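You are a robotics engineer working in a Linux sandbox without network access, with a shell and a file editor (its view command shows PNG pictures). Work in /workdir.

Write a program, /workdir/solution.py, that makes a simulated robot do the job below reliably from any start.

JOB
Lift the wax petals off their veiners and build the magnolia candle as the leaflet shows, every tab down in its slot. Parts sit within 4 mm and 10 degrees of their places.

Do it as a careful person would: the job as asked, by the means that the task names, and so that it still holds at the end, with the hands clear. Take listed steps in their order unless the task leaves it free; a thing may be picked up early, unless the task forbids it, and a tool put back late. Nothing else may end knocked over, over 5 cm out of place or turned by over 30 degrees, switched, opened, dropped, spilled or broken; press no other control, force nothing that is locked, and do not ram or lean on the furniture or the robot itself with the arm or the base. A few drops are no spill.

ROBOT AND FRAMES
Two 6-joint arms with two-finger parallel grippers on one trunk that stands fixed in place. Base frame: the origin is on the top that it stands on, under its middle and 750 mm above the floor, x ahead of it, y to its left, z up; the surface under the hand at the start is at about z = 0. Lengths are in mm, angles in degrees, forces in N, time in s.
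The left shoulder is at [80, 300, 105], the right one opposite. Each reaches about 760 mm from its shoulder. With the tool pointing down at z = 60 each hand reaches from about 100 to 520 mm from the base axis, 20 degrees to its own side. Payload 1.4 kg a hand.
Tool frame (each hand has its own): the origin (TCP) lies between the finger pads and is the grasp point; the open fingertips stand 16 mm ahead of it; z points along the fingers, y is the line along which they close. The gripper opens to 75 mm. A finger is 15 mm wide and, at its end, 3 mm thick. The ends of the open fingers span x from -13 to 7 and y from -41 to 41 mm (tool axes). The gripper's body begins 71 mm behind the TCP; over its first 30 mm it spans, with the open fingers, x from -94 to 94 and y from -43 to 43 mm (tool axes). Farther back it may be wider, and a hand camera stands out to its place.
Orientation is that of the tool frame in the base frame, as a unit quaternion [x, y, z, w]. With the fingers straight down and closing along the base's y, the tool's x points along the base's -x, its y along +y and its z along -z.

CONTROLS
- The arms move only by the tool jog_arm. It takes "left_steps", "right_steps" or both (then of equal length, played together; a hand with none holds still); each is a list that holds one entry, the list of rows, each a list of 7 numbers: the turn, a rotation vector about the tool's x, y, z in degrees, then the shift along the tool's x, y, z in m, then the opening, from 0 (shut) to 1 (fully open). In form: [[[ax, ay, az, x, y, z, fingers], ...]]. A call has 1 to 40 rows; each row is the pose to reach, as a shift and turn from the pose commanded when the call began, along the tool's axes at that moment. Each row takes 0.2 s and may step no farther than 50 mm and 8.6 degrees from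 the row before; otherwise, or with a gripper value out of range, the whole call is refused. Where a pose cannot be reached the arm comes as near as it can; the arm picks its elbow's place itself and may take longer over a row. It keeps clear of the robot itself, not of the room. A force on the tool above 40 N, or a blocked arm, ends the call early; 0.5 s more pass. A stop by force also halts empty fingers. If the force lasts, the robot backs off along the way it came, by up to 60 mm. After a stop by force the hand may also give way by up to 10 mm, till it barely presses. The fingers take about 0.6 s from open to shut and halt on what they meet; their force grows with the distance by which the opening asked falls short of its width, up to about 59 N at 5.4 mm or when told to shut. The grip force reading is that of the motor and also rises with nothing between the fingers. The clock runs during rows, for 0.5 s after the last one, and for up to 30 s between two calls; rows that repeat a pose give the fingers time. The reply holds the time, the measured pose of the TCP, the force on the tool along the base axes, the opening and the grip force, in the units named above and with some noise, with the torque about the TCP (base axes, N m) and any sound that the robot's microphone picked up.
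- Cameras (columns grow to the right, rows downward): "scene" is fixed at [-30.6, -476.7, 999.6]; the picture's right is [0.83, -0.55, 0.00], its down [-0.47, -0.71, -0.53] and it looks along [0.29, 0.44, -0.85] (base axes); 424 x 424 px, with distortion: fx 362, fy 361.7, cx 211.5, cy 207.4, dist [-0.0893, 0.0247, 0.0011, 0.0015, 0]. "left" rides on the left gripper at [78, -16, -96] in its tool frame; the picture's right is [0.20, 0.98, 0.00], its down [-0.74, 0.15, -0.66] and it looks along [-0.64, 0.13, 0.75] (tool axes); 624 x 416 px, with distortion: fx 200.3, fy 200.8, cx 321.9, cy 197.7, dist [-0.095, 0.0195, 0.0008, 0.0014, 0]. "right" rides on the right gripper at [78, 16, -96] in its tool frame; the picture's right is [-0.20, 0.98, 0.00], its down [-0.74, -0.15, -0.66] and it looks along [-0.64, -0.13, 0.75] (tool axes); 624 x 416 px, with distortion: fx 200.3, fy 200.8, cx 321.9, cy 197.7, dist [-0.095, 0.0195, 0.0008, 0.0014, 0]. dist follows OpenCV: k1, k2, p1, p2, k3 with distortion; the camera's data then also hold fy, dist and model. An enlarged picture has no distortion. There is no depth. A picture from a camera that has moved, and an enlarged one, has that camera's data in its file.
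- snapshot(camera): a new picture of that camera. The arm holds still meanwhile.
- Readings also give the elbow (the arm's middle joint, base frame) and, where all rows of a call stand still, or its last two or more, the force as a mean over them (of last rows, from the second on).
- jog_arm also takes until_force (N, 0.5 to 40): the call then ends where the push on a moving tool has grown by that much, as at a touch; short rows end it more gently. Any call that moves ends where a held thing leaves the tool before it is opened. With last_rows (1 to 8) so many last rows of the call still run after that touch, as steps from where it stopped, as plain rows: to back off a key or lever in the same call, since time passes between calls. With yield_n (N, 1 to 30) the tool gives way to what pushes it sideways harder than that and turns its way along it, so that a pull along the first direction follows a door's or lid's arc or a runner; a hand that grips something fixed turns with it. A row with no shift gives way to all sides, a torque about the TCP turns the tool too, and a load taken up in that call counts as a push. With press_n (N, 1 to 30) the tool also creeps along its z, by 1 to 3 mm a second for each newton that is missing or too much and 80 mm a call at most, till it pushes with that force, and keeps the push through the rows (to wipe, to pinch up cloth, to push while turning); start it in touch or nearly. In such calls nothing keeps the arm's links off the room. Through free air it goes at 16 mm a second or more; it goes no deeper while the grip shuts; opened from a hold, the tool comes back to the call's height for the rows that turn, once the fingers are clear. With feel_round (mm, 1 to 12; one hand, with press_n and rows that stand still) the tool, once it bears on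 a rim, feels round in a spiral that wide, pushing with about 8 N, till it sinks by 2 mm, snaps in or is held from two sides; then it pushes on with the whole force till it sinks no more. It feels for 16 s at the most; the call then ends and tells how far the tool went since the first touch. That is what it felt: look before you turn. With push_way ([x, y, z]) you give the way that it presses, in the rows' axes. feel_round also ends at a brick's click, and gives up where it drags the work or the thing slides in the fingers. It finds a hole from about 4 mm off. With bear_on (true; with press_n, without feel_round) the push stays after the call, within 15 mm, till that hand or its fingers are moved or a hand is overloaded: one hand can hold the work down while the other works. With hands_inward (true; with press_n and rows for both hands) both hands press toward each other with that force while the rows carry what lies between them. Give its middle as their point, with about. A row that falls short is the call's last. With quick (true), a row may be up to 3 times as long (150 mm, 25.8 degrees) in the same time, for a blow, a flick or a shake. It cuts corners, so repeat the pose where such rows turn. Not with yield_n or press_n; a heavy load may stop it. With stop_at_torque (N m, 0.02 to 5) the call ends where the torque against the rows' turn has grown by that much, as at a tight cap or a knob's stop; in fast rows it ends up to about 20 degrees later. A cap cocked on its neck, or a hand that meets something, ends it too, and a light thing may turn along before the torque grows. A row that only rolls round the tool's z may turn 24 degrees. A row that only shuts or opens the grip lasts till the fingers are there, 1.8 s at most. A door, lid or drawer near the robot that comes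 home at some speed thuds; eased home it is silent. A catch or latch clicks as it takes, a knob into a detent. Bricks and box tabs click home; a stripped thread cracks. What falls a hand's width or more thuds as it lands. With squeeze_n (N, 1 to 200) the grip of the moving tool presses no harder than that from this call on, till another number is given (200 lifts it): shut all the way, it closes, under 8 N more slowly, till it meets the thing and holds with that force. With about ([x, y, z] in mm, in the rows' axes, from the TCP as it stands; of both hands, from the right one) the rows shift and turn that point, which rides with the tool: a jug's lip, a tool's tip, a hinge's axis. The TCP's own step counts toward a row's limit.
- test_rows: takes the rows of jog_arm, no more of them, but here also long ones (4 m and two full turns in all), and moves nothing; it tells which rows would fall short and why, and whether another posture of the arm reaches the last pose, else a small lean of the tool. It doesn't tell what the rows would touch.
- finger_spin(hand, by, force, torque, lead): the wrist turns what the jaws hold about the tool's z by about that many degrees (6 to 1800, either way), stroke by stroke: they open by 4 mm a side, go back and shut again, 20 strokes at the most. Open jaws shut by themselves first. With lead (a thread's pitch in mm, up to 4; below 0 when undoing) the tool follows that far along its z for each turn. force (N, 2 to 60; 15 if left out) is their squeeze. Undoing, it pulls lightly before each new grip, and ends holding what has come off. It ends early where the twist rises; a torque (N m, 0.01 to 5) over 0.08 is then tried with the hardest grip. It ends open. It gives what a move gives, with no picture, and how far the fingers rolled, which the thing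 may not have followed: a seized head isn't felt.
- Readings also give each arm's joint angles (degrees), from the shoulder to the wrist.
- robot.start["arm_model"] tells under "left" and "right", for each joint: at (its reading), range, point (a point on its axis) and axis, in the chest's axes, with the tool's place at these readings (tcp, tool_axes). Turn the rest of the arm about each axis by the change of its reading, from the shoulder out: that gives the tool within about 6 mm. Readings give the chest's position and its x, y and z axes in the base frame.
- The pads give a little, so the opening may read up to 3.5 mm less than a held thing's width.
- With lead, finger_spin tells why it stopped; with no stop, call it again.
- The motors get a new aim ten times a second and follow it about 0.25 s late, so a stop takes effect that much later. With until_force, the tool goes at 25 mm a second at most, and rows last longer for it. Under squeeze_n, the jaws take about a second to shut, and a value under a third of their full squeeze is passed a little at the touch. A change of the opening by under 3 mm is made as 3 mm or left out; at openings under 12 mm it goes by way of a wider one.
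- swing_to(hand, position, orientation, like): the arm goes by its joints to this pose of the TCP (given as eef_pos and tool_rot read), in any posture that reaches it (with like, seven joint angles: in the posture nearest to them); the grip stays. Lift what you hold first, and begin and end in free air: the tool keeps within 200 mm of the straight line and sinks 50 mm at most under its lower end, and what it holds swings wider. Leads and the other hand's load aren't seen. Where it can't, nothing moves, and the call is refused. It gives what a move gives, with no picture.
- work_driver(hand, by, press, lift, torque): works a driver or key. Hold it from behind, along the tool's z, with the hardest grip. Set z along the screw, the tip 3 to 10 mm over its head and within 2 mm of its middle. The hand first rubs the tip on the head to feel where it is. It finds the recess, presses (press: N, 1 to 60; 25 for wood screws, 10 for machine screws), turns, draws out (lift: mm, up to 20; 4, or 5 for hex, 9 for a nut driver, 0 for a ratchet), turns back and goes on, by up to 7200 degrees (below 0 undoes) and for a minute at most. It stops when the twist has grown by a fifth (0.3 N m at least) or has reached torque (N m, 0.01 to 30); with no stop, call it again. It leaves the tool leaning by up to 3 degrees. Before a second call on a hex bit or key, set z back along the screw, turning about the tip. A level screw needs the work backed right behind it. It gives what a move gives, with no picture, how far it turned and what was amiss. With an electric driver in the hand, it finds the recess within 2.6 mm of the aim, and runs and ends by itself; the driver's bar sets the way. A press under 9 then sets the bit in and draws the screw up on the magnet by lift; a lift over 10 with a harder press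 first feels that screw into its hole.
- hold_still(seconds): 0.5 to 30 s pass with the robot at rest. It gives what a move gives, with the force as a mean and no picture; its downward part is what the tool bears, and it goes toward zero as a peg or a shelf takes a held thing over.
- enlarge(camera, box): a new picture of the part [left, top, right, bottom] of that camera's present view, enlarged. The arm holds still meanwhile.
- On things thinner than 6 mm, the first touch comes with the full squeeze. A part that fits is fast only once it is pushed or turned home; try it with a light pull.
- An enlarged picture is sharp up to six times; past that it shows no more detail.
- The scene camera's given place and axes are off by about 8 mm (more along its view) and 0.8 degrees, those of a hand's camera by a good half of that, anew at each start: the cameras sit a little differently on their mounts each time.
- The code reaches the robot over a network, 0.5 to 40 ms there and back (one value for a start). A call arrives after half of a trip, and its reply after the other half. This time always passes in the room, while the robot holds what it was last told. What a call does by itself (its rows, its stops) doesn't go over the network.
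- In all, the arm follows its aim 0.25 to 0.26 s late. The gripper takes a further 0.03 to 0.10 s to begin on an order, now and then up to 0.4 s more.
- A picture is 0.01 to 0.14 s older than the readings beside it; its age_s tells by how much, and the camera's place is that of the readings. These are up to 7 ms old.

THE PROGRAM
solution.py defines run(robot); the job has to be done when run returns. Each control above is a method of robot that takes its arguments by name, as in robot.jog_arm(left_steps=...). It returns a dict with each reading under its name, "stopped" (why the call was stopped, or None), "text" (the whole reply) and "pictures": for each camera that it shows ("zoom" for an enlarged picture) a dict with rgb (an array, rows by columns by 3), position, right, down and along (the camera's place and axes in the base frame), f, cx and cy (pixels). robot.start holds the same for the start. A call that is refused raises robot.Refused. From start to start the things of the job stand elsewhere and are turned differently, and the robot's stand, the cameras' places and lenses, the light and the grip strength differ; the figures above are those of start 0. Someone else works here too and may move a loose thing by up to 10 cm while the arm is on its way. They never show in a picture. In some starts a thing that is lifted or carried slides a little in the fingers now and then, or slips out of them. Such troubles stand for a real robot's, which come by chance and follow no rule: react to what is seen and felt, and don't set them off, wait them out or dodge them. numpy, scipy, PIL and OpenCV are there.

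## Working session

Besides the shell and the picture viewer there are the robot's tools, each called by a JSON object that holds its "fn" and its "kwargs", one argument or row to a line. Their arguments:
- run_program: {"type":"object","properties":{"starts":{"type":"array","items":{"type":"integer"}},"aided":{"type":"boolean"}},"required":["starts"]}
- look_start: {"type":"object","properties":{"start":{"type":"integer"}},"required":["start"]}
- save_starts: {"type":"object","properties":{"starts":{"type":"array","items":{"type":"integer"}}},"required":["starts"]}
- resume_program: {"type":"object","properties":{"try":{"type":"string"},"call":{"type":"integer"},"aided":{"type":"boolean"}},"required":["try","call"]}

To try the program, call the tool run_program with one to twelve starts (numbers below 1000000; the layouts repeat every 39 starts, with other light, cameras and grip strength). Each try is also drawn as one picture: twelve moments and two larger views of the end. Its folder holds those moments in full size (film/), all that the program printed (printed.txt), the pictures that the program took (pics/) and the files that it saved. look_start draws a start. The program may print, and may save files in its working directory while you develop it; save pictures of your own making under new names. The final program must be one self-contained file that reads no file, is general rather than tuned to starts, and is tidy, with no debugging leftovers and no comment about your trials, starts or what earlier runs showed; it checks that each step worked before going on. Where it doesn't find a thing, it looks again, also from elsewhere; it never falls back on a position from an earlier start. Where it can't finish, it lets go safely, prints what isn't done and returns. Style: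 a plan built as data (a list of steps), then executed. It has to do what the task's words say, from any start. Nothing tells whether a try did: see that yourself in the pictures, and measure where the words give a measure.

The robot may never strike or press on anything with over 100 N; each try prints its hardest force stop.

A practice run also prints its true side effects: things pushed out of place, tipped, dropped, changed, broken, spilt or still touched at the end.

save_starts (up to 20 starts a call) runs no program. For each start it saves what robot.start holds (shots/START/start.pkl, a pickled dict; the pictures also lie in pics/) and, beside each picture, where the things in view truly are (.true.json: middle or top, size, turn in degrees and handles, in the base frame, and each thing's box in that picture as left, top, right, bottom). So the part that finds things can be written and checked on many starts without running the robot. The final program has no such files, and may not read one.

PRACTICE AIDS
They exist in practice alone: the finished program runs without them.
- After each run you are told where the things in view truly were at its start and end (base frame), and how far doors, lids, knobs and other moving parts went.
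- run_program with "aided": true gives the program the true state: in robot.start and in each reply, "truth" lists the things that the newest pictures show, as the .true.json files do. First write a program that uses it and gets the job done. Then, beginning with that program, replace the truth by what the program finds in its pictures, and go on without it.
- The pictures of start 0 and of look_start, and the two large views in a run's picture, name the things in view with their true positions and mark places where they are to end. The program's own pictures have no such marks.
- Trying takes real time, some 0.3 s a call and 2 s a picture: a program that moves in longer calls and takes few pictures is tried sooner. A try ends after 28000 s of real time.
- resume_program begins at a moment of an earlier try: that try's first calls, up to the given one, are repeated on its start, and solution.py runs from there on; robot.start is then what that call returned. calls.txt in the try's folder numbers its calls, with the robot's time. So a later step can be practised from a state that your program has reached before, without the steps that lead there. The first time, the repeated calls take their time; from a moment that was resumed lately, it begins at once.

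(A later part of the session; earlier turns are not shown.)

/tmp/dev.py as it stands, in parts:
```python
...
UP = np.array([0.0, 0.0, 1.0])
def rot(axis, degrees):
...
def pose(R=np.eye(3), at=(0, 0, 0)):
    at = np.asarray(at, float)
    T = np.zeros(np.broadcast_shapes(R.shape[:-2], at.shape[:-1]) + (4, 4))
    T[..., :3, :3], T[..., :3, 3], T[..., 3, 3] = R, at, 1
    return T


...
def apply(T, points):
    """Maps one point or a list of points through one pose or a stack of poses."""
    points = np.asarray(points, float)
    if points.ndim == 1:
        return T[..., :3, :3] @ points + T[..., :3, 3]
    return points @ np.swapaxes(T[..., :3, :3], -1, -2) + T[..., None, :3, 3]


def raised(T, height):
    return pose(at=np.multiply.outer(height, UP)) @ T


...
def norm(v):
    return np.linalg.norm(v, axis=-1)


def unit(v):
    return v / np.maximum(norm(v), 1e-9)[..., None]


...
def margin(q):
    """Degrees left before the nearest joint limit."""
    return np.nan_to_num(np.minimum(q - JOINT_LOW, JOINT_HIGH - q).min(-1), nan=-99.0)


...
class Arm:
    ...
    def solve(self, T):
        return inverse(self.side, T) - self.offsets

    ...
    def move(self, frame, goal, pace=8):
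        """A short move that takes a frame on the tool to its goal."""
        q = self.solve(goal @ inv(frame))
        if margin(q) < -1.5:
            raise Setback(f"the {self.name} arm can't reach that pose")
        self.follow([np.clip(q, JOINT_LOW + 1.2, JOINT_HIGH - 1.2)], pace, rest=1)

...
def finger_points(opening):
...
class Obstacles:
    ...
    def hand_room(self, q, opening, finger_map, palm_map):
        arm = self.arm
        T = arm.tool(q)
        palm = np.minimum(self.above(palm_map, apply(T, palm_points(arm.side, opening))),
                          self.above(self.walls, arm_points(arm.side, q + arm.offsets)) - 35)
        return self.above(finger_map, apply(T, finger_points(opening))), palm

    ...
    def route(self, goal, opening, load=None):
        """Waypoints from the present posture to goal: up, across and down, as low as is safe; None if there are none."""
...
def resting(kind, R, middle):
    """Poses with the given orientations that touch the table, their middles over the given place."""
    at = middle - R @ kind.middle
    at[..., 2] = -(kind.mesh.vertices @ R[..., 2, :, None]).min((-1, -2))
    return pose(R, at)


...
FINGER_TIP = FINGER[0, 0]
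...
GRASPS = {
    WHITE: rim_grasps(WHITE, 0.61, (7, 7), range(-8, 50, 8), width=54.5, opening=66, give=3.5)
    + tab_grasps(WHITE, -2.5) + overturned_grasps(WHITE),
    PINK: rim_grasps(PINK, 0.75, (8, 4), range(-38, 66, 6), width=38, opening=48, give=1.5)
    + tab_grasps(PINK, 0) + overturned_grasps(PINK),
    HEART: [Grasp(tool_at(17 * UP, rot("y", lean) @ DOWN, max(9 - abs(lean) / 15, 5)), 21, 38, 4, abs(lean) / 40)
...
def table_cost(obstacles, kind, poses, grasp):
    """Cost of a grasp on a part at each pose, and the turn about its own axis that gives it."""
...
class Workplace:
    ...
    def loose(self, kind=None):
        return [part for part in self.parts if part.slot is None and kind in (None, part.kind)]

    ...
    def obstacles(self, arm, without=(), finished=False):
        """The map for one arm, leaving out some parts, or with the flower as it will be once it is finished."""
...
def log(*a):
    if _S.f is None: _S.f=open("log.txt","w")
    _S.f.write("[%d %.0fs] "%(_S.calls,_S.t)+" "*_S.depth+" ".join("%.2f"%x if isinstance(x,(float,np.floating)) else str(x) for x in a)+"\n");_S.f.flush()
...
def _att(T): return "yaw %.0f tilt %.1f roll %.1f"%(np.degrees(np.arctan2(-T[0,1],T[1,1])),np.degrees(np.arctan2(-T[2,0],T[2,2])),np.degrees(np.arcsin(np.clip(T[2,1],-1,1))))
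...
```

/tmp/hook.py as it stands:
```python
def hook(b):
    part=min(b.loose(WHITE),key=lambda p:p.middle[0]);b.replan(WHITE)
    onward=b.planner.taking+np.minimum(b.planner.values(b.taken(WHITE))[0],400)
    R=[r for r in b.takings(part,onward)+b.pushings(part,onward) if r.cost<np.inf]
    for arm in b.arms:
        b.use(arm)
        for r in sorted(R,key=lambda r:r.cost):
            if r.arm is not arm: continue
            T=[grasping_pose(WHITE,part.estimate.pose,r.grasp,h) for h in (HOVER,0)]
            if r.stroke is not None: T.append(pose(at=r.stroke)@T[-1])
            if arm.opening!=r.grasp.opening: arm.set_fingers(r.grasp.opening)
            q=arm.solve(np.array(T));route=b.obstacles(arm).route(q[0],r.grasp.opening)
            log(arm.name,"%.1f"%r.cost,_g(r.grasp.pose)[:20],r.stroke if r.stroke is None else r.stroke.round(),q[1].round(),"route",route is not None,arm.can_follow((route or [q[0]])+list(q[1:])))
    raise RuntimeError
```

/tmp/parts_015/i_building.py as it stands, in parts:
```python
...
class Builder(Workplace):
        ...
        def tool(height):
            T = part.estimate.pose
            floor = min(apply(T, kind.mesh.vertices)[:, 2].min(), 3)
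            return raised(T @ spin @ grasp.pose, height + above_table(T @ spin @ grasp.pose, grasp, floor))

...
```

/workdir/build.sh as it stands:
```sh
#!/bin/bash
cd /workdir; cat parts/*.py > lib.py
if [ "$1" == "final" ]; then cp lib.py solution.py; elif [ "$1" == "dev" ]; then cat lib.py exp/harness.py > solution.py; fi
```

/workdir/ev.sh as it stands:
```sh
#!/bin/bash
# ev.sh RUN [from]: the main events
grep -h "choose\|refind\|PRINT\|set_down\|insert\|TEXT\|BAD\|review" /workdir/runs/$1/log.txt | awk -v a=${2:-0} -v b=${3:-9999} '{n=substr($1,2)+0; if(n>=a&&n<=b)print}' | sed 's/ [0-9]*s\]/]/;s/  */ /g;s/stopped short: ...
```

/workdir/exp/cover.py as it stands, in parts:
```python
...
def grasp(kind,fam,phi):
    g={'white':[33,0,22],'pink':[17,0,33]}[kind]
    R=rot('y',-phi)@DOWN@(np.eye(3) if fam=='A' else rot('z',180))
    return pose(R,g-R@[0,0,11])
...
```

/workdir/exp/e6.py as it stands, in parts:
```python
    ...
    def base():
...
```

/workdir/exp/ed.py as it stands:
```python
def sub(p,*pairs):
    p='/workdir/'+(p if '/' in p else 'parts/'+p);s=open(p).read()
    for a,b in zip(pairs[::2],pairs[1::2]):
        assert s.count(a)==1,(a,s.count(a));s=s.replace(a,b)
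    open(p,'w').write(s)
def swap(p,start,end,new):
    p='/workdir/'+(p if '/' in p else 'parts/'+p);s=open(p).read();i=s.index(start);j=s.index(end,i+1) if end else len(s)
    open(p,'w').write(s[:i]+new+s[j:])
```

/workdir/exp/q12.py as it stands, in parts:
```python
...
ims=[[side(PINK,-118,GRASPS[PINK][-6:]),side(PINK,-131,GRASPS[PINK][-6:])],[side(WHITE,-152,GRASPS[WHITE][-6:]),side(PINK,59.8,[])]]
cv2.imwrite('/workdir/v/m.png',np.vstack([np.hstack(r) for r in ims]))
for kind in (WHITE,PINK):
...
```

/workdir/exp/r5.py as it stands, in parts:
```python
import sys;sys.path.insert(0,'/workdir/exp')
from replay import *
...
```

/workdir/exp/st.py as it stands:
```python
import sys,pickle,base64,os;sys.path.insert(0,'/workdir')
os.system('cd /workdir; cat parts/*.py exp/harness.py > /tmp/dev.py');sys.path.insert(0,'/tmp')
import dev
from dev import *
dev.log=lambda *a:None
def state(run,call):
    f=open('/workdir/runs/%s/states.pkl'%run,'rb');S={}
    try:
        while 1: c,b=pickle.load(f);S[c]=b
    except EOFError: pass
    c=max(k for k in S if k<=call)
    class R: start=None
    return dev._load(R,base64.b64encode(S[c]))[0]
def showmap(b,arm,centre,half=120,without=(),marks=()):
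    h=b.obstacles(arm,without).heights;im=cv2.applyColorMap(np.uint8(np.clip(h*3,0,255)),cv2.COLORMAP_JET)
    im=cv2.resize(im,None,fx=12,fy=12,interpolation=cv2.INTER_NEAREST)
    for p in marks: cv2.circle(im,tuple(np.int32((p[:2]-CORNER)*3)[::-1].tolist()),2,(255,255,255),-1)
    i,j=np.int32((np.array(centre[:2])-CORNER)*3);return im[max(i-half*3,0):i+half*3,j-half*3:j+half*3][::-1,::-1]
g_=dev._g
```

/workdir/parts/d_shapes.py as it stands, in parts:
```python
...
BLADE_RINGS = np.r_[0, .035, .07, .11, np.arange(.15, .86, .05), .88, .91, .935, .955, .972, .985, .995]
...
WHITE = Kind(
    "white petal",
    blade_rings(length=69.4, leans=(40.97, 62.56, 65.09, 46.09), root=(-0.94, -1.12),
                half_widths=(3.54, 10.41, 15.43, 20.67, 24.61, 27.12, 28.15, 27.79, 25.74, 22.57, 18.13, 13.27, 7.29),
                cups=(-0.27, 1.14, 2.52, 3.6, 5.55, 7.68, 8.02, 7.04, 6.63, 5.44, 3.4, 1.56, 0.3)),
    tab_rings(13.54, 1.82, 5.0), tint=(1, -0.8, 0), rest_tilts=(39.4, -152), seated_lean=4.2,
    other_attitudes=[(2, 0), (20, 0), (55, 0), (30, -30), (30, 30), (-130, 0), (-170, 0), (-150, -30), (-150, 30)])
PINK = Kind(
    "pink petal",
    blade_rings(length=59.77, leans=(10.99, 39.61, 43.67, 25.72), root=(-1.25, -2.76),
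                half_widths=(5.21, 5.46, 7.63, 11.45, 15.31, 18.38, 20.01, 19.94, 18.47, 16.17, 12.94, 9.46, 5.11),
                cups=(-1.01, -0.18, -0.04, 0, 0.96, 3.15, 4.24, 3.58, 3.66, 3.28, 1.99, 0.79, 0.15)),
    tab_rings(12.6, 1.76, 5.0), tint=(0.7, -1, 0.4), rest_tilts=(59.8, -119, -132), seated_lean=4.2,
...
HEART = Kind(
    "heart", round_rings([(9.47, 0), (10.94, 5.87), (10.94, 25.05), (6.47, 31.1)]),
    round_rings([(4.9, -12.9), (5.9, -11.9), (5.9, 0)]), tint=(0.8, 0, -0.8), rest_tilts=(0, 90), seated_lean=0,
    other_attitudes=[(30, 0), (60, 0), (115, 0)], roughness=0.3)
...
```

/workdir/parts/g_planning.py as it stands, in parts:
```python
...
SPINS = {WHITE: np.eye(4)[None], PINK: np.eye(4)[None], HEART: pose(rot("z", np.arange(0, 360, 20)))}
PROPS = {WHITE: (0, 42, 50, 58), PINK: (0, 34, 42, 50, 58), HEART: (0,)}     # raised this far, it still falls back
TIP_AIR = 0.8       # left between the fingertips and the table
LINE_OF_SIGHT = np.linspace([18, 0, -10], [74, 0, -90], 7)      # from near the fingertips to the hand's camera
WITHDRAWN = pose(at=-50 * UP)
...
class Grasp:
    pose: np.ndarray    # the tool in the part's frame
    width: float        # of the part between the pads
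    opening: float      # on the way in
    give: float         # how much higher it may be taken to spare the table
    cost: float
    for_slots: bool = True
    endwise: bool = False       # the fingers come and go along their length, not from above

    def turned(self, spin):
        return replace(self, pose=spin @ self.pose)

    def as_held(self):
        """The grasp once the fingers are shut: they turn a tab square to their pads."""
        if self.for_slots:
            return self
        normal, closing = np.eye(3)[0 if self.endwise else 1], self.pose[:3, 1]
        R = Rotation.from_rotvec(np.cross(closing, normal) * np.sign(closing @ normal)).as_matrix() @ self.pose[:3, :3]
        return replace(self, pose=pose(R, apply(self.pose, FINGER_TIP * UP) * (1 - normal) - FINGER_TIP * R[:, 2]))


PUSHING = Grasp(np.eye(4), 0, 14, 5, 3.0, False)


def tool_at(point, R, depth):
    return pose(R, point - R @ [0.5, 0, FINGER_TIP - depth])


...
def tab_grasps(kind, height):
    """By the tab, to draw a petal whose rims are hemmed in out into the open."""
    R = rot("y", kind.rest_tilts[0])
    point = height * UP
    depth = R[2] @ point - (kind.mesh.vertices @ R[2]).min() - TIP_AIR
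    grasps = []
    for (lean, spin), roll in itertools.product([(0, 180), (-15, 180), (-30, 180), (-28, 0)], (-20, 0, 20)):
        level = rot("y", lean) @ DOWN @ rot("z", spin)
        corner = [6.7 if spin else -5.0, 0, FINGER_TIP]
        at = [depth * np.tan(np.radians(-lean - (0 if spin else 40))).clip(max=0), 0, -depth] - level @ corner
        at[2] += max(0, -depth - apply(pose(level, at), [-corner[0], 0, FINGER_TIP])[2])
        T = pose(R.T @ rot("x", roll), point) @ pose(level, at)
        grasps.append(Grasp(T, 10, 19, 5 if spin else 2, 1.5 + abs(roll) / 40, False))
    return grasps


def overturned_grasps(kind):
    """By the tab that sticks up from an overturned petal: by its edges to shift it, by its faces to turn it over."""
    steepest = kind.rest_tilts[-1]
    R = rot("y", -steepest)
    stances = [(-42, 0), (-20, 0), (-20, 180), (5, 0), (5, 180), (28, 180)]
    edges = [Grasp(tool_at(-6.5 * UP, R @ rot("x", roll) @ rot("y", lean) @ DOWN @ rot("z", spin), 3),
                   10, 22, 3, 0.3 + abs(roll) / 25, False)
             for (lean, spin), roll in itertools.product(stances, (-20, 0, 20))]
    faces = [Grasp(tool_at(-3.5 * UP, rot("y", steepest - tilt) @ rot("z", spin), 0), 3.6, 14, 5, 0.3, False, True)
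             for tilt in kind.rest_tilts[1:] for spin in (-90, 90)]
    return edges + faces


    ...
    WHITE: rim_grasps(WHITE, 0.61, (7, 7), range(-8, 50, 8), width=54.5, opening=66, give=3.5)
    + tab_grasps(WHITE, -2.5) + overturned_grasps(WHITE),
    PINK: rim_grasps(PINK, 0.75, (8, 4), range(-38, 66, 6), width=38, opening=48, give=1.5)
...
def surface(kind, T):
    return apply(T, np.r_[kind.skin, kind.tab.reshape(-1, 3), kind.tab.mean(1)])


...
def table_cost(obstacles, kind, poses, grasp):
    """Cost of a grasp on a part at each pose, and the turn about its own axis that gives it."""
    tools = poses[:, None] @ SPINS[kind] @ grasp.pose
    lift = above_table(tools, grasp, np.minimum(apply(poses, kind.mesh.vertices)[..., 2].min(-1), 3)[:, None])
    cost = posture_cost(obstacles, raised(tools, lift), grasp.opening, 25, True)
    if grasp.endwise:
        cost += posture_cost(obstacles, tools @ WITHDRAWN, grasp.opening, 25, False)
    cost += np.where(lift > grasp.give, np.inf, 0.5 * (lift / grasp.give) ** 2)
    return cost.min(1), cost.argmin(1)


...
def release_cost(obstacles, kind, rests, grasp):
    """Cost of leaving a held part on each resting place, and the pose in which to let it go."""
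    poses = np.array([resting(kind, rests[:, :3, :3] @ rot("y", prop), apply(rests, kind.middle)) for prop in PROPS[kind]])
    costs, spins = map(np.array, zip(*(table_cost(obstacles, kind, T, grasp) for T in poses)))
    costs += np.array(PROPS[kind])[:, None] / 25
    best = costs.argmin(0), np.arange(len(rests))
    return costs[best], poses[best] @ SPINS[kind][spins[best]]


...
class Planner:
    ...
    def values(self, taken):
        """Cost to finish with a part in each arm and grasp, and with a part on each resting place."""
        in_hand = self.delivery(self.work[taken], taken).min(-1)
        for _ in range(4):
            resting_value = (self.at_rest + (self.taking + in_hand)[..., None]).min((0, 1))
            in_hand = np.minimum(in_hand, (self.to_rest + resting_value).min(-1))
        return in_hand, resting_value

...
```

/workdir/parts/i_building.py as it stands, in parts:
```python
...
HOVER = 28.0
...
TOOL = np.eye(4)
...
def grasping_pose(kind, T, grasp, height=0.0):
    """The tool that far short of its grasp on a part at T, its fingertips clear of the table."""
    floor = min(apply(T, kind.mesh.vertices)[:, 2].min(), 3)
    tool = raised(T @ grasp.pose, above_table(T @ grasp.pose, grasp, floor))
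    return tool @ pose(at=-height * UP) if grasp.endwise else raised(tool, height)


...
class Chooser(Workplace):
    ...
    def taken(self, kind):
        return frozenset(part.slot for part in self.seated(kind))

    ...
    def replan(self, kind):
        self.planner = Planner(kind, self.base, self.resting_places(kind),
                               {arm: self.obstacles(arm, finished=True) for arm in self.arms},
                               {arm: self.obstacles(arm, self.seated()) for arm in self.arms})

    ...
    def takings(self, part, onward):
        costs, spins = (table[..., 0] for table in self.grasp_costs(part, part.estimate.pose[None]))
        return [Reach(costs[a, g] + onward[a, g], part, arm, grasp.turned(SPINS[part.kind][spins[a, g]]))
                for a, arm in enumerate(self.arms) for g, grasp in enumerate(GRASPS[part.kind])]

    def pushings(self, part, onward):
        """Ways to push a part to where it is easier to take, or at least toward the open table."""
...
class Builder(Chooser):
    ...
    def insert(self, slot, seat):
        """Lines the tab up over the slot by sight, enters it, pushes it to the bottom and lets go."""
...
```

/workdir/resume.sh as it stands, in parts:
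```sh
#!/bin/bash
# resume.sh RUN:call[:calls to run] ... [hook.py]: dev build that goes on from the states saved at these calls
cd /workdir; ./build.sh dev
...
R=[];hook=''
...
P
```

```bash
cd /workdir && cp -r parts src/parts_041 && python3 - <<'E'
import sys;sys.path.insert(0,'/workdir/exp')
from ed import *
sub('i_building.py','''    return tool @ pose(at=-height * UP) if grasp.endwise else raised(tool, height)
''','''    return pose(at=height * grasp.way_out(tool)) @ tool
''','''        if grasp.endwise:
            arm.move(TOOL, tool @ WITHDRAWN, pace=4)
''','''        if grasp.endwise:
            arm.move(TOOL, tool @ WITHDRAWN, pace=4)
''')
sub('g_planning.py','''    for_slots: bool = True
    endwise: bool = False       # the fingers come and go along their length, not from above
''','''    for_slots: bool = True
    endwise: bool = False       # the fingers come and go along their length, not from above
    tab_axis: int = None        # of the part, if the fingers close along it on the tab
''','''        if self.for_slots:
            return self
        normal, closing = np.eye(3)[0 if self.endwise else 1], self.pose[:3, 1]
''','''        if self.tab_axis is None:
            return self
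        normal, closing = np.eye(3)[self.tab_axis], self.pose[:3, 1]
''','''

PUSHING =''','''
    def way_out(self, tool):
        """The direction from which the open fingers come to this pose without brushing what lies between them."""
        if self.endwise:
            return -tool[:3, 2]
        return unit(UP - tool[:3, 1] * tool[2, 1]) if self.width else UP


PUSHING =''','1.5 + abs(roll) / 40, False))','1.5 + abs(roll) / 40, False, tab_axis=1))',
'10, 22, 3, 0.3 + abs(roll) / 25, False)','10, 22, 3, 0.3 + abs(roll) / 25, False, tab_axis=1)',
'''    faces = [Grasp(tool_at(-3.5 * UP, rot("y", steepest - tilt) @ rot("z", spin), 0), 3.6, 14, 5, 0.3, False, True)
''','''    faces = [Grasp(tool_at(-3.5 * UP, rot("y", steepest - tilt) @ rot("z", spin), 0),
                   3.6, 14, 5, 0.3, False, endwise=True, tab_axis=0)
''','''def overturned_grasps(kind):''','''def pinches(kind):
    """By the raised rim of a petal that leans on something."""
    blade = (kind.body[:, :9] + kind.body[:, :8:-1]) / 2
    ring, grasps = np.searchsorted(BLADE_RINGS, 0.5), []
    for rim, next_in in ((0, 1), (8, 7)):
        inward = unit(blade[ring, next_in] - blade[ring, rim])
        normal = unit(np.cross(inward, blade[ring + 2, next_in] - blade[ring - 2, next_in]))
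        R = np.c_[np.cross(normal, inward), normal, inward]
        grasps += [Grasp(tool_at(blade[ring, rim], R @ rot("y", lean) @ rot("z", spin), 7), 3, 14, 1, 2, False, True)
                   for lean in (-20, 20) for spin in (0, 180)]
    return grasps


def overturned_grasps(kind):''','''    + tab_grasps(WHITE, -2.5) + overturned_grasps(WHITE),''','''    + tab_grasps(WHITE, -2.5) + pinches(WHITE) + overturned_grasps(WHITE),''',
'''PROPS = {WHITE: (0, 42, 50, 58), PINK: (0, 34, 42, 50, 58), HEART: (0,)}     # raised this far, it still falls back
''','''PROPS = {WHITE: [(0, 0), (42, 0), (50, 0), (58, 0), (0, -32), (0, 32)],     # let go with this much more tilt, or roll,
         PINK: [(0, 0), (34, 0), (42, 0), (50, 0), (58, 0)], HEART: [(0, 0)]}       # it still falls back to rest
''','''    poses = np.array([resting(kind, rests[:, :3, :3] @ rot("y", prop), apply(rests, kind.middle)) for prop in PROPS[kind]])
''','''    level = rot("y", kind.rest_tilts[0])
    props = [level.T @ rot("x", roll) @ rot("y", tilt) @ level for tilt, roll in PROPS[kind]]
    poses = np.array([resting(kind, rests[:, :3, :3] @ prop, apply(rests, kind.middle)) for prop in props])
''','''    costs += np.array(PROPS[kind])[:, None] / 25
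''','''    costs += norm(PROPS[kind])[:, None] / 25
''')
sub('d_shapes.py','''(55, 0), (30, -30), (30, 30), (-130, 0), (-170, 0), (-150, -30), (-150, 30)])''','''(55, 0), (30, -30), (30, 30), (15, -50), (15, 50),
                     (-130, 0), (-170, 0), (-150, -30), (-150, 30)])''')
E
cd exp; cat > q16.py <<'E'
from st import *
import time
P=builtins.print
run,call,kn=sys.argv[1],int(sys.argv[2]),sys.argv[3];near=np.array(list(map(float,sys.argv[4:6])))
b=state(run,call);K={'w':WHITE,'p':PINK,'h':HEART}[kn]
part=min(b.loose(K),key=lambda p:norm(p.estimate.pose[:2,3]-near));P(part.estimate.pose[:3,3].round(),dev._att(part.estimate.pose))
t=time.time();b.replan(K);P("replan %.1f"%(time.time()-t))
onward=b.planner.taking+np.minimum(b.planner.values(b.taken(K))[0],400)
R=[r for r in b.takings(part,onward)+b.pushings(part,onward) if r.cost<np.inf]
for r in sorted(R,key=lambda r:r.cost)[:int(os.environ.get('N',10))]:
    T=[grasping_pose(K,part.estimate.pose,r.grasp,h) for h in (HOVER,0)]
    q=r.arm.solve(np.array(T));route=b.obstacles(r.arm).route(q[0],r.grasp.opening)
    P(r.arm.name,"%.1f"%r.cost,"w",r.grasp.width,g_(r.grasp.pose)[:20],r.stroke if r.stroke is None else r.stroke.round(),q[1].round(),"route",route is not None)
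cv2.imwrite('/workdir/v/m.png',showmap(b,b.arms[0],part.middle,120,[part],surface(K,part.estimate.pose)[::3]))
E
python3 q16.py 039_start16 537 w 473 363;python3 q16.py 039_start16 452 w 273 345; python3 q16.py 039_start16 635 w 503 377
```

```text
[474. 364.  12.] yaw -154 tilt 9.3 roll 53.9
replan 5.2
left 32.6 w 0 A phi 20 side -35 at [ 40. -23.   0.] [ 19.  23. 101.  66. -20. 109.] route True
left 33.9 w 0 B phi -4 side -36 at [-46.   0.   0.] [ 16.  37.  82.  51. -15. -17.] route True
left 35.2 w 0 B phi 7 side -14 at  [-76.   0.   0.] [ 19.  34.  88.  52. -40.  75.] route True
left 36.6 w 0 B phi 9 side -54 at  [ 58. -34.   0.] [ 21.  24.  99.  60.  -1. -70.] route True
left 41.6 w 0 A phi 20 side -35 at [-19. -32.   0.] [ 17.  36.  80.  73. -20. 107.] route True
left 41.9 w 0 A phi 20 side -35 at [-40. -23.   0.] [ 15.  43.  70.  77. -20. 105.] route True
left 41.9 w 0 A phi 7 side -14 at  [76.  0.  0.] [ 26.  10. 123.  47. -41. 114.] route True
[273. 345.  14.] yaw -98 tilt 32.9 roll 34.0
replan 5.2
left 10.9 w 10 B phi 39 side 0 at [ None [ 45. -15. 151.  31. -31. -40.] route True
left 13.3 w 10 B phi 39 side -20 at None [ 34.  -6. 138.  45. -14. -46.] route True
left 17.3 w 0 A phi 40 side -15 at [-34. -58.   0.] [ 16. -13. 141.  42. -15.  73.] route True
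left 17.5 w 0 A phi 20 side -18 at [-38.  66.   0.] [-20.  -6. 136.  41.  15.  10.] route True
left 23.4 w 0 A phi 40 side -15 at [ -0. -67.   0.] [ 20. -25. 149.  46. -16. 107.] route True
left 29.2 w 0 A phi 40 side -15 at [-23. -40.   0.] [ 18. -17. 145.  42. -15. 105.] route True
left 29.3 w 0 A phi 40 side -15 at [ -0. -37.   0.] [ 20. -25. 149.  46. -16. 107.] route True
left 31.1 w 0 B phi -5 side -13 at [ 38. -66.   0.] [ -9. -24. 152.  40.  37. -35.] route True
left 32.8 w 0 B phi -5 side -13 at [-23.  40.   0.] [-27.  -5. 137.  50.  39. -88.] route True
left 33.4 w 0 A phi 40 side -15 at [ 0. 46.  0.] [-19. -26. 151.  40.  -4.  70.] route True
[502. 378.  12.] yaw -134 tilt 11.0 roll 53.2
replan 5.1
left 21.4 w 0 B phi 11 side -53 at [ 19. -32.   0.] [ 19.  40.  75.  69.  -1. -42.] route True
left 22.0 w 0 B phi 11 side -53 at [ 32. -19.   0.] [ 16.  38.  78.  68.  -1. -16.] route True
left 22.6 w 0 B phi 11 side -53 at [ -0. -46.   0.] [ 21.  41.  73.  69.  -1. -70.] route True
left 23.3 w 0 A phi 29 side -38 at [46.  0.  0.] [ 14.  26.  96.  66. -20. 104.] route True
left 23.5 w 0 B phi 22 side -14 at [ -0. -76.   0.] [ 28.  39.  80.  62. -41.  56.] route True
left 27.4 w 0 B phi -16 side -44 a [-23. -40.   0.] [ 17.  31.  90.  43.   4. -43.] route True
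left 28.7 w 0 B phi 5 side -34 at  [-38. -66.   0.] [ 19.  39.  77.  54. -15.  16.] route True
left 29.9 w 0 B phi 5 side -34 at  [-40. -23.   0.] [ 22.  43.  73.  55. -16. -41.] route True
left 33.6 w 0 A phi 22 side -14 at [67.  0.  0.] [ 24.  17. 114.  47. -40. 110.] route True
left 35.7 w 0 B phi 5 side -34 at  [-66. -38.   0.] [ 19.  45.  68.  57. -15. -14.] route True
```

```bash
cd /workdir/exp; cat > q17.py <<'E'
from st import *
P=builtins.print
ims=[]
for call,near in((537,(473,363)),(635,(503,377)),(452,(273,345))):
    b=state('039_start16',call);K=WHITE
    part=min(b.loose(K),key=lambda p:norm(p.estimate.pose[:2,3]-near));T=part.estimate.pose
    arm=[a for a in b.arms if a.name=='left'][0];O=b.obstacles(arm,[part]);marks=[surface(K,T)[::7]]
    for g in GRASPS[K]:
        if g.width==3 or g.width==10 and abs(g.pose[0,2])>0 and g.cost>=1.5 and 0:
            tool=T@g.pose;q=arm.solve(tool[None]);f,p=O.hand_room(q,g.opening,O.heights,O.medium) if margin(q)>0 else (0,0)
            P(call,apply(tool,FINGER_TIP*UP).round(),tool[:3,2].round(2),q.round(),f,p,table_cost(O,K,T[None],g)[0])
            if tool[2,2]<-0.5 and len(marks)<2: marks.append(apply(tool,finger_points(g.opening)))
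    ims.append(showmap(b,arm,part.middle,80,[part],np.concatenate(marks)))
cv2.imwrite('/workdir/v/m.png',np.hstack(ims))
E
python3 q17.py
```

```text
537 [438. 376.   5.] [ 0.6  -0.7   0.39] [[  38.   94.   81. -161.  -68.  173.]] 0 0 [inf]
537 [438. 375.   5.] [ 0.6  -0.7   0.39] [[  39.   86.  108. -183.  -68.   -9.]] 0 0 [inf]
537 [434. 374.   5.] [-0.05 -0.88  0.48] [[ 30.  nan  nan  nan -49. 130.]] 0 0 [inf]
537 [433. 374.   5.] [-0.05 -0.88  0.48] [[ 36. 107.  36. 172. -44. -56.]] 0 0 [inf]
537 [450. 353.  40.] [ 0.16  0.19 -0.97] [[ 5. 28. 86. 60.  9. -9.]] [-9.23] [-826.9] [inf]
537 [449. 352.  40.] [ 0.16  0.19 -0.97] [[  3.  11. 113.  50.  10. 169.]] 0 0 [inf]
537 [445. 351.  41.] [-0.49  0.   -0.87] [[  8.  nan  nan  nan   3. -10.]] 0 0 [inf]
537 [444. 351.  41.] [-0.49  0.   -0.87] [[  6.  50.  51. 111.   2. 168.]] 0 0 [inf]
635 [465. 377.   4.] [ 0.81 -0.45  0.38] [[  36.   86.  107. -142.  -56. -143.]] 0 0 [inf]
635 [464. 376.   4.] [ 0.81 -0.45  0.38] [[  29.   82.  130. -155.  -51.   44.]] 0 0 [inf]
635 [461. 374.   4.] [ 0.26 -0.85  0.46] [[ 33.  nan  nan  nan -60. 154.]] 0 0 [inf]
635 [460. 374.   4.] [ 0.26 -0.85  0.46] [[ 36.  98.  64. 172. -59. -31.]] 0 0 [inf]
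635 [484. 359.  39.] [ 0.09  0.25 -0.96] [[  6.  39.  68.  70.  13. -29.]] [36.27] [-883.19] [inf]
635 [483. 358.  39.] [ 0.09  0.25 -0.96] [[ -0.  23.  97.  59.  14. 145.]] 0 0 [inf]
635 [480. 356.  39.] [-0.46 -0.15 -0.88] [[ 13.  nan  nan  nan  -4. -25.]] 0 0 [inf]
635 [479. 355.  40.] [-0.46 -0.15 -0.88] [[  8.  nan  nan  nan  -6. 151.]] 0 0 [inf]
452 [248. 318.   6.] [0.95 0.27 0.17] [[  75. -219.  156.  139.  -58.  -99.]] 0 0 [inf]
452 [248. 317.   6.] [0.95 0.27 0.17] [[ -67.  109.  148. -225.   78.  157.]] 0 0 [inf]
452 [248. 313.   5.] [ 0.91 -0.41  0.07] [[ 74.  67. 142.  95. -83. 131.]] 0 0 [inf]
452 [248. 312.   5.] [ 0.91 -0.41  0.07] [[ 85.  77. 156.  53. -72. -67.]] [-29.22] [-194.32] [inf]
452 [284. 312.  31.] [-0.43  0.47 -0.77] [[ -5.  22. 105.  89.  24. -98.]] 0 0 [inf]
452 [284. 311.  30.] [-0.43  0.47 -0.77] [[-20.  27. 107.  86.  16.  69.]] [-10.78] [-32.7] [inf]
452 [284. 308.  30.] [-0.46 -0.2  -0.87] [[ 18.  23. 106.  85.  -5. -77.]] [-13.2] [13.04] [inf]
452 [284. 307.  30.] [-0.46 -0.2  -0.87] [[  1.  20. 105.  86. -12.  89.]] [-14.06] [15.88] [inf]
```

View /workdir/v/m.png

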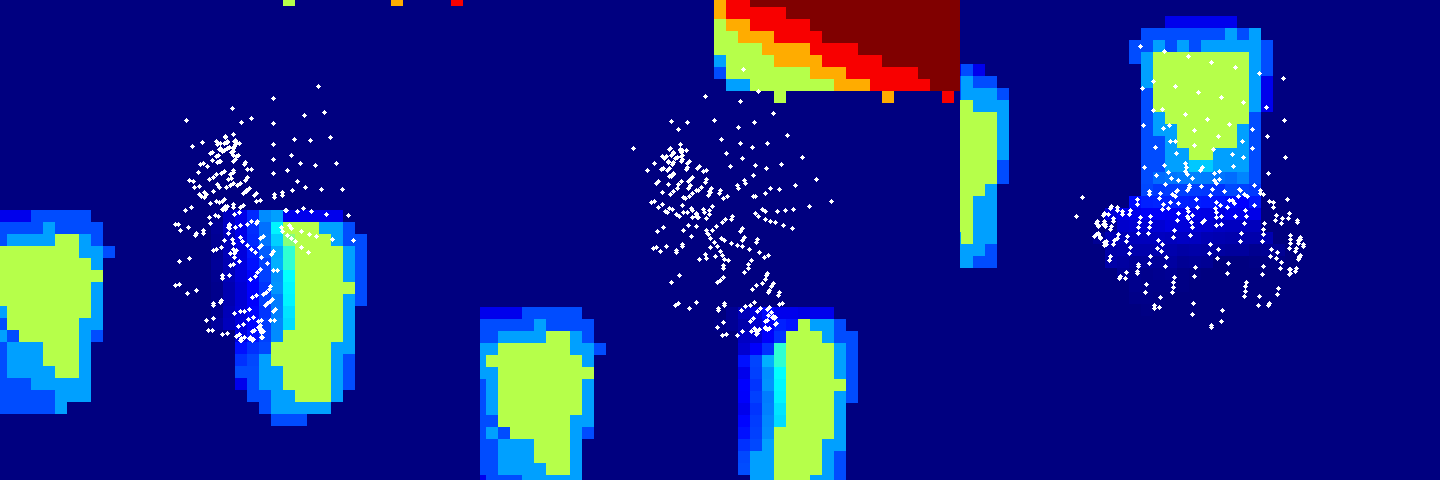

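```bash
cd /workdir && python3 - <<'E'
import sys;sys.path.insert(0,'/workdir/exp')
from ed import *
sub('g_planning.py','''rot("z", spin), 7), 3, 14, 1, 2, False, True)
                   for lean in (-20, 20) for spin in (0, 180)]''','''rot("z", spin), 6), 3, 14, 1, 2, False, True)
                   for lean in (-36, -12, 12, 36) for spin in (0, 180)]''')
E
cd exp;python3 q17.py | grep -v " [456]\.\] \["; N=4 python3 q16.py 039_start16 537 w 473 363;N=4 python3 q16.py 039_start16 635 w 503 377
```

```text
537 [451. 353.  42.] [ 0.42  0.24 -0.88] [[  4.  13. 108.  37.  12.  -7.]] [-8.25] [49.83] [6.31]
537 [450. 353.  42.] [ 0.42  0.24 -0.88] [[  2.   1. 132.  25.  13. 171.]] 0 0 [inf]
537 [449. 352.  41.] [ 0.03  0.15 -0.99] [[ 6. 36. 73. 72.  8. -9.]] [-7.66] [-843.02] [inf]
537 [448. 352.  41.] [ 0.03  0.15 -0.99] [[  4.  17. 103.  63.   8. 168.]] 0 0 [inf]
537 [447. 352.  41.] [-0.37  0.04 -0.93] [[  8.  nan  nan  nan   4. -10.]] 0 0 [inf]
537 [446. 351.  42.] [-0.37  0.04 -0.93] [[  6.  40.  67.  98.   3. 168.]] 0 0 [inf]
537 [444. 351.  42.] [-0.7  -0.08 -0.71] [[  9.  nan  nan  nan   1. -10.]] 0 0 [inf]
537 [444. 351.  43.] [-0.7  -0.08 -0.71] [[  8.  nan  nan  nan  -1. 169.]] 0 0 [inf]
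635 [464. 379.   3.] [ 0.93 -0.21  0.29] [[  34.   80.  126. -136.  -43. -128.]] 0 0 [inf]
635 [464. 378.   3.] [ 0.93 -0.21  0.29] [[  21.   77.  144. -147.  -31.   58.]] 0 0 [inf]
635 [485. 359.  41.] [ 0.31  0.39 -0.87] [[  3.  25.  92.  47.  22. -28.]] [36.47] [-814.78] [inf]
635 [484. 359.  40.] [ 0.31  0.39 -0.87] [[ -4.  15. 115.  36.  24. 145.]] 0 0 [inf]
635 [483. 358.  40.] [-0.03  0.17 -0.98] [[  8.  48.  53.  83.   9. -29.]] [37.82] [-872.24] [inf]
635 [482. 358.  40.] [-0.03  0.17 -0.98] [[  2.  28.  87.  70.   9. 145.]] 0 0 [inf]
635 [481. 357.  40.] [-0.36 -0.07 -0.93] [[ 12.  nan  nan  nan  -1. -26.]] 0 0 [inf]
635 [480. 356.  40.] [-0.36 -0.07 -0.93] [[  7.  53.  44. 108.  -3. 149.]] 0 0 [inf]
635 [479. 355.  41.] [-0.63 -0.31 -0.72] [[ 15.  nan  nan  nan  -9. -22.]] 0 0 [inf]
635 [479. 355.  42.] [-0.63 -0.31 -0.72] [[ 11.  nan  nan  nan -12. 155.]] 0 0 [inf]
452 [285. 313.  32.] [-0.36  0.7  -0.62] [[ -14.   26.  104.   93.   35. -108.]] 0 0 [inf]
452 [285. 312.  32.] [-0.36  0.7  -0.62] [[-26.  34. 108.  87.  26.  61.]] [-9.57] [-60.01] [inf]
452 [284. 311.  31.] [-0.45  0.35 -0.82] [[ -1.  21. 105.  88.  19. -93.]] [-9.79] [36.63] [inf]
452 [284. 310.  31.] [-0.45  0.35 -0.82] [[-16.  25. 107.  85.  11.  73.]] [-10.42] [-10.68] [inf]
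452 [284. 309.  31.] [-0.47 -0.06 -0.88] [[ 13.  21. 105.  85.   1. -81.]] [-12.14] [26.45] [inf]
452 [284. 308.  31.] [-0.47 -0.06 -0.88] [[ -3.  21. 105.  86.  -7.  84.]] [-12.36] [18.16] [inf]
452 [284. 306.  31.] [-0.41 -0.46 -0.79] [[ 26.  27. 107.  86. -16. -70.]] [-12.98] [-15.58] [inf]
452 [285. 305.  31.] [-0.41 -0.46 -0.79] [[ 11.  22. 104.  89. -24.  97.]] 0 0 [inf]
[474. 364.  12.] yaw -154 tilt 9.3 roll 53.9
replan 5.8
left 12.9 w 3 B phi -35 side -46 a None [  4.  13. 108.  37.  12.  -7.] route True
left 32.6 w 0 A phi 20 side -35 at [ 40. -23.   0.] [ 19.  23. 101.  66. -20. 109.] route True
left 35.0 w 0 B phi -4 side -36 at [-46.   0.   0.] [ 16.  37.  82.  51. -15. -17.] route True
left 36.6 w 0 B phi 9 side -54 at  [ 58. -34.   0.] [ 21.  24.  99.  60.  -1. -70.] route True
[502. 378.  12.] yaw -134 tilt 11.0 roll 53.2
replan 5.8
left 21.4 w 0 B phi 11 side -53 at [ 19. -32.   0.] [ 19.  40.  75.  69.  -1. -42.] route True
left 22.0 w 0 B phi 11 side -53 at [ 32. -19.   0.] [ 16.  38.  78.  68.  -1. -16.] route True
left 22.6 w 0 B phi 11 side -53 at [ -0. -46.   0.] [ 21.  41.  73.  69.  -1. -70.] route True
left 22.7 w 0 B phi 5 side -34 at  [-40. -23.   0.] [ 22.  43.  73.  55. -16. -41.] route True
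```

```bash
cd /workdir && ./resume.sh 039_start16:452:260
```

```text
039_start16 [119, 156, 176, 178, 183, 334, 336, 364, 403, 421, 452, 459, 473, 492, 537, 549, 635, 653, 670, 708, 736, 762, 792, 822, 856, 888, 906, 940, 963] resume at call 452
```

{"fn": "resume_program", "kwargs": {
  "try": "039_start16",
  "call": 452,
  "aided": true
}}

```text
start 16: the program ran to its end; ended at 1120 s after 260 calls; force stops 0; side effects: mg small3 is still touched; picture: runs/042_start16/film.png
truly, at the start (base frame, mm): large white petal middle [258.0, 320.0, 7.0], turned -77.0 degrees; large white petal middle [195.0, 181.0, 2.0], turned 94.0 degrees; large white petal middle [137.0, 462.0, 15.0], turned 101.0 degrees; large white petal middle [428.0, 363.0, 15.0], turned -144.0 degrees; large white petal middle [441.0, 268.0, 2.0], turned 51.0 degrees; small pink petal middle [509.0, -115.0, 2.0], turned -118.0 degrees; small pink petal middle [207.0, 33.0, 2.0], turned -171.0 degrees; small pink petal middle [322.0, -286.0, 2.0], turned -84.0 degrees; small pink petal middle [332.0, 28.0, 2.0], turned -153.0 degrees; small pink petal middle [461.0, 182.0, 2.0], turned 31.0 degrees; yellow candle heart middle [427.0, 28.0, 26.0], turned -57.0 degrees; large casting veiner middle [399.0, 345.0, 19.0], turned 0.0 degrees; peg block middle [395.0, -225.0, 8.0], turned -90.0 degrees; large casting veiner middle [294.0, 315.0, 19.0], turned 0.0 degrees; large casting veiner middle [399.0, 430.0, 19.0], turned 0.0 degrees; small casting veiner middle [392.0, -140.0, 22.0], turned 0.0 degrees
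truly, at the end (base frame, mm): large white petal middle [316.0, 203.0, 39.0], turned 108.0 degrees; large white petal middle [316.0, 87.0, 39.0], turned -108.0 degrees; large white petal middle [385.0, 181.0, 39.0], turned 36.0 degrees; large white petal middle [273.0, 145.0, 39.0], turned 180.0 degrees; large white petal middle [385.0, 109.0, 39.0], turned -36.0 degrees; small pink petal middle [509.0, -115.0, 2.0], turned -118.0 degrees; small pink petal middle [347.0, 111.0, 52.0], turned -72.0 degrees; small pink petal middle [322.0, -286.0, 2.0], turned -84.0 degrees; small pink petal middle [303.0, 166.0, 81.0], turned 144.0 degrees; small pink petal middle [247.0, 503.0, 2.0], turned 122.0 degrees; yellow candle heart middle [335.0, 145.0, 50.0], turned -38.0 degrees; flower base middle [335.0, 145.0, 18.0], turned -90.0 degrees; large casting veiner middle [294.0, 315.0, 19.0], turned 0.0 degrees; small casting veiner middle [267.0, -25.0, 22.0], turned 0.0 degrees; large casting veiner middle [400.0, 345.0, 19.0], turned 0.0 degrees; small casting veiner middle [267.0, -195.0, 22.0], turned 0.0 degrees
py", line 2016, in look
    picture = self.see_flower(apply(self.arm.tool(), self.load()))
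  File "solution.py", line 2251, in g
    try: r=f(s,*a,**k)
           ~^^^^^^^^^^
  File "solution.py", line 1936, in see_flower
    picture = close_view(arm, np.r_[rim, also], 8)
  File "solution.py", line 877, in close_view
    reply = arm.robot.enlarge(camera=arm.name, box=[int(v) for v in np.r_[corner, corner + 2 * half]])
  File "solution.py", line 2231, in call
    if _S.calls>LIMIT: raise RuntimeError('call limit')
                       ^^^^^^^^^^^^^^^^^^^^^^^^^^^^^^^^
RuntimeError: call limit
```

```bash
cd /workdir && W=190 ./ev.sh 042_start16; grep -n "inspect\|PRINT\|close_on" -A1 runs/042_start16/log.txt | grep -v "^--\|choose" | cut -c1-170 | head -22
```

```text
[453] C white None [273 345 14] left B phi 39 side 0 TAB cost 10 left 2.2
[464] set_down [109 -54 11] yaw 30 tilt 39 roll 0.0
[476] C white None [108 -54 16] left B phi 0 side 0 cost 2 left 2.2
[486] insert 1 white left B phi 0 side -1
[508] C white None [473 363 12] left B phi -35 side -46 TAB cost 12 left 1.1
[519] set_down [379 -19 16] yaw 150 tilt 39 roll 32.0
[528] C white None [374 -26 13] left B phi 32 side 0 cost 2 left 1.1
[540] set_down [121 -66 11] yaw 60 tilt 39 roll 0.0
[550] C white None [125 -62 16] left B phi 0 side 0 cost 1 left 1.1
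[559] insert 2 white left B phi -0 side -0
[584] review 5
[586] C heart None [437 19 12] left B phi 0 side 0 cost 1 left 1.0
[600] insert 0 heart left B phi -0 side -1
[626] C pink None [ 190 -154 14] left B phi 28 side 0 cost 11 left 11.9
[639] insert 1 pink left B phi 28 side 0
[658] C pink None [238 30 9] left A phi 28 side 0 cost 10 left 10.2
[671] insert 4 pink left A phi 28 side 1
[691] C pink 1 [ 5 17 36] left B phi -26 side 0 cost 9 left 9.0
[709] insert 2 pink left B phi -26 side -2
 return self.set_down(goal, grasp) if slot is None else self.insert(slot, goal)
 File "solution.py", line 2034, in insert
7:[460 758s] close_on [ 46. -15. 152.  30. -32. -39.] B phi 39 side -0 at [-1.93  2.34 -9.8 ] F [-1.1  0.4  0.8]
8-[463 762s]  see_held -> 0.74 w 9.00 B phi 37 side 1 at [-3.46  0.   -8.84] F [ 0.4  0.  -2.8]
12:[476 788s]  inspect -> left white petal True 0.94 [108.61 -54.09  16.53] yaw 31 tilt 40.1 roll -0.3 low 4.11 true [126.0, -38.0, 2.0] yaw 32.0 tilt 39
18:[483 803s] close_on [-61.  17. 112.  52. -41.  87.] B phi 0 side -0 at [32.14 -0.89 20.53] F [0.3 0.3 1.6]
19-[486 807s]  see_held -> 0.87 w 53.80 B phi 0 side -1 at [32.54  0.01 21.04] F [-0.2  0.8 -2.5]
48:[516 847s] close_on [  5.  14. 108.  37.  11.  -7.] B phi -34 side -46 at [22.55 24.69 20.96] F [-0.4 -0.4  0.2]
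49-[519 851s]  see_held -> 0.67 w 2.00 B phi -36 side -49 at [22.21 24.46 21.86] F [ 0.9  0.5 -1.9]
53:[528 872s]  inspect -> left white petal True 0.96 [374.14 -26.62  13.52] yaw 150 tilt 39.0 roll 0.5 low 1.82 true [340.0, -5.0, 2.0] yaw 151.0 tilt 39
59:[537 889s] close_on [-45.  36.  80.  60.  -0. -16.] B phi 32 side 1 at [35.57 -0.11 21.17] F [-2.8  2.2 -1.9]
60-[540 894s]  see_held -> 0.86 w 54.00 B phi 32 side 1 at [35.85  0.15 21.76] F [ 0.6  1.  -2.7]
64:[550 913s]  inspect -> left white petal True 0.94 [125.3  -62.59  16.95] yaw 61 tilt 40.3 roll 0.2 low 4.35 true [132.0, -35.0, 2.0] yaw 62.0 tilt 39
70:[556 927s] close_on [-63.   4. 130.  25. -33.  48.] B phi -0 side 0 at [31.15 -0.55 20.42] F [-0.3 -0.3  2.2]
71-[559 931s]  see_held -> 0.85 w 54.00 B phi -0 side -0 at [30.68  0.07 20.1 ] F [ 0.2 -0.1 -2. ]
103:[597 976s] close_on [-40.  46.  61.  77.  -1. 100.] B phi -0 side -0 at [-0.74  0.57  6.53] F [-1.8  1.2 -1.4]
104-[600 980s]  see_held -> 0.85 w 20.20 B phi -0 side -1 at [-0.46 -0.06  6.66] F [-4.3  3.1 -0.9]
136:[636 1022s] close_on [-76.  20. 109.  23.   8. -14.] B phi 28 side -0 at [23.21 -0.39 33.4 ] F [ 0.4 -0.7  5.5]
137-[639 1026s]  see_held -> 0.91 w 38.20 B phi 28 side 0 at [23.17  0.33 33.71] F [-0.1  0.3 -2.5]
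163:[668 1064s] close_on [-87.  16. 124.  47.  31.  83.] A phi 28 side -0 at [22.86 -1.11 31.57] F [0.  0.4 0.3]
164-[671 1068s]  see_held -> 0.87 w 38.00 A phi 28 side 1 at [22.55  0.13 32.2 ] F [ 0.2 -0.4 -1.8]
195:[706 1110s] close_on [-12.  14. 100.  73. -31.  96.] B phi -26 side -0 at [18.6  -0.57 28.63] F [ 1.1  0.3 -0.6]
196-[709 1114s]  see_held -> 0.72 w 38.20 B phi -26 side -2 at [18.32  0.4  28.93] F [ 0.  -0.4 -2.5]
```

```bash
cd /workdir && cp -r parts src/parts_042 && cat > exp/hook_base.py <<'E'
def hook(b):
    b.base=b.base@pose(rot("z",20),[35,-45,0]);log("staged",b.base[:2,3])
E
./resume.sh 039_start16:452:110 exp/hook_base.py
```

```text
039_start16 [119, 156, 176, 178, 183, 334, 336, 364, 403, 421, 452, 459, 473, 492, 537, 549, 635, 653, 670, 708, 736, 762, 792, 822, 856, 888, 906, 940, 963] resume at call 452
```

{"fn": "resume_program", "kwargs": {
  "try": "039_start16",
  "call": 452,
  "aided": true
}}

```text
start 16: the program ran to its end; ended at 944 s after 110 calls; force stops 0; side effects: mg large3 is still touched; picture: runs/043_start16/film.png
truly, at the start (base frame, mm): large white petal middle [258.0, 320.0, 7.0], turned -77.0 degrees; large white petal middle [195.0, 181.0, 2.0], turned 94.0 degrees; large white petal middle [137.0, 462.0, 15.0], turned 101.0 degrees; large white petal middle [428.0, 363.0, 15.0], turned -144.0 degrees; large white petal middle [441.0, 268.0, 2.0], turned 51.0 degrees; small pink petal middle [509.0, -115.0, 2.0], turned -118.0 degrees; small pink petal middle [207.0, 33.0, 2.0], turned -171.0 degrees; small pink petal middle [322.0, -286.0, 2.0], turned -84.0 degrees; small pink petal middle [332.0, 28.0, 2.0], turned -153.0 degrees; small pink petal middle [461.0, 182.0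, 2.0], turned 31.0 degrees; yellow candle heart middle [427.0, 28.0, 26.0], turned -57.0 degrees; large casting veiner middle [399.0, 345.0, 19.0], turned 0.0 degrees; peg block middle [395.0, -225.0, 8.0], turned -90.0 degrees; large casting veiner middle [294.0, 315.0, 19.0], turned 0.0 degrees; large casting veiner middle [399.0, 430.0, 19.0], turned 0.0 degrees; small casting veiner middle [392.0, -140.0, 22.0], turned 0.0 degrees
truly, at the end (base frame, mm): large white petal middle [316.0, 203.0, 39.0], turned 108.0 degrees; large white petal middle [316.0, 87.0, 39.0], turned -108.0 degrees; large white petal middle [385.0, 181.0, 39.0], turned 36.0 degrees; large white petal middle [275.0, 145.0, 50.0], turned -180.0 degrees; large white petal middle [385.0, 109.0, 39.0], turned -36.0 degrees; small pink petal middle [509.0, -115.0, 2.0], turned -118.0 degrees; small pink petal middle [207.0, 33.0, 2.0], turned -171.0 degrees; small pink petal middle [322.0, -286.0, 2.0], turned -84.0 degrees; small pink petal middle [247.0, 503.0, 2.0], turned 122.0 degrees; yellow candle heart middle [427.0, 28.0, 26.0], turned -57.0 degrees; flower base middle [335.0, 145.0, 18.0], turned -90.0 degrees; small casting veiner middle [267.0, -25.0, 22.0], turned 0.0 degrees; large casting veiner middle [295.0, 315.0, 19.0], turned 1.0 degrees; small casting veiner middle [267.0, -195.0, 22.0], turned 0.0 degrees; small casting veiner middle [392.0, -55.0, 22.0], turned 0.0 degrees; large casting veiner middle [399.0, 345.0, 19.0], turned 0.0 degrees
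seat white petal 4 of 5: the flower can't be made out
py", line 2016, in look
    picture = self.see_flower(apply(self.arm.tool(), self.load()))
  File "solution.py", line 2251, in g
    try: r=f(s,*a,**k)
           ~^^^^^^^^^^
  File "solution.py", line 1936, in see_flower
    picture = close_view(arm, np.r_[rim, also], 8)
  File "solution.py", line 877, in close_view
    reply = arm.robot.enlarge(camera=arm.name, box=[int(v) for v in np.r_[corner, corner + 2 * half]])
  File "solution.py", line 2231, in call
    if _S.calls>LIMIT: raise RuntimeError('call limit')
                       ^^^^^^^^^^^^^^^^^^^^^^^^^^^^^^^^
RuntimeError: call limit
```

```bash
cd /workdir && W=190 ./ev.sh 043_start16; grep -n "staged\|refind\|see_flower" runs/043_start16/log.txt | cut -c1-150 | head -22
```

```text
[453] C white None [273 345 14] left B phi 39 side 0 TAB cost 11 left 2.3
[463] set_down [298 222 11] yaw -150 tilt 39 roll 0.0
[469] C white None [297 221 12 ] left B phi 0 side 0 cost 2 left 2.3
[478] insert 1 white left B phi -0 side -0
[480] PRINT seat white 4 of 5: the flower can't be made out
[482] refind_base [381 92] 18.44
[486] refind_base -> [346 138] -1.60
[486] insert 1 white left B phi -0 side -0
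[501] review 4
[503] C white None [473 363 12] left B phi -35 side -46 TAB cost 12 left 1.1
[514] set_down [379 -19 16] yaw 150 tilt 39 roll 32.0
[523] C white None [374 -26 13] left B phi 32 side 0 cost 2 left 1.1
[534] set_down [121 -66 11] yaw 60 tilt 39 roll 0.0
[544] C white None [121 -63 16] left B phi 0 side 0 cost 1 left 1.1
[554] insert 2 white left B phi -0 side -0
 return self.set_down(goal, grasp) if slot is None else self.insert(slot, goal)
 File "solution.py", line 2036, in insert
1:[453 740s] staged [381.38  92.99]
24:[482 801s]  refind_base [381.38  92.99] 18.44
25:[486 805s]  refind_base -> [346.98 138.83] -1.60
27:[488 814s]  see_flower -> 0.62 [-0.6   0.03  0.17 -0.56 -0.05 -1.34]
29:[490 816s]  see_flower -> 0.67 [-0.58  0.16 -0.02  0.18 -0.15 -0.35]
31:[492 817s]   see_flower -> 0.68 [-0.51  0.26 -0.08  0.13 -0.05 -0.44]
33:[494 819s]   see_flower -> 0.66 [-0.36  0.41 -0.15 -0.28 -0.09 -0.49]
35:[496 820s]   see_flower -> 0.65 [-0.6   0.35 -0.07  0.04 -0.49 -0.26]
38:[498 822s]  see_flower -> 0.55 [-0.49  0.38 -0.1  -0.02 -0.46 -0.53]
40:[501 826s]   see_flower -> 0.71 [-0.46  0.18 -0.13 -0.15 -0.5  -0.23]
44:[503 829s]    see_flower -> 0.68 [-0.24  0.07  0.06 -0.37 -0.87  0.76]
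76:[557 940s]  see_flower -> 0.69 [-0.45  0.04  0.15  0.27  0.98 -0.48]
78:[559 942s]  see_flower -> 0.66 [-0.41  0.27  0.18 -0.09 -0.1  -0.83]
80:[561 943s]   see_flower -> 0.64 [-0.23  0.16  0.15  0.42 -0.03 -0.39]
120:    picture = self.see_flower(apply(self.arm.tool(), self.load()))
124:  File "solution.py", line 1936, in see_flower
```

```bash
cd /workdir && ./build.sh dev
```

```text
(no output)
```

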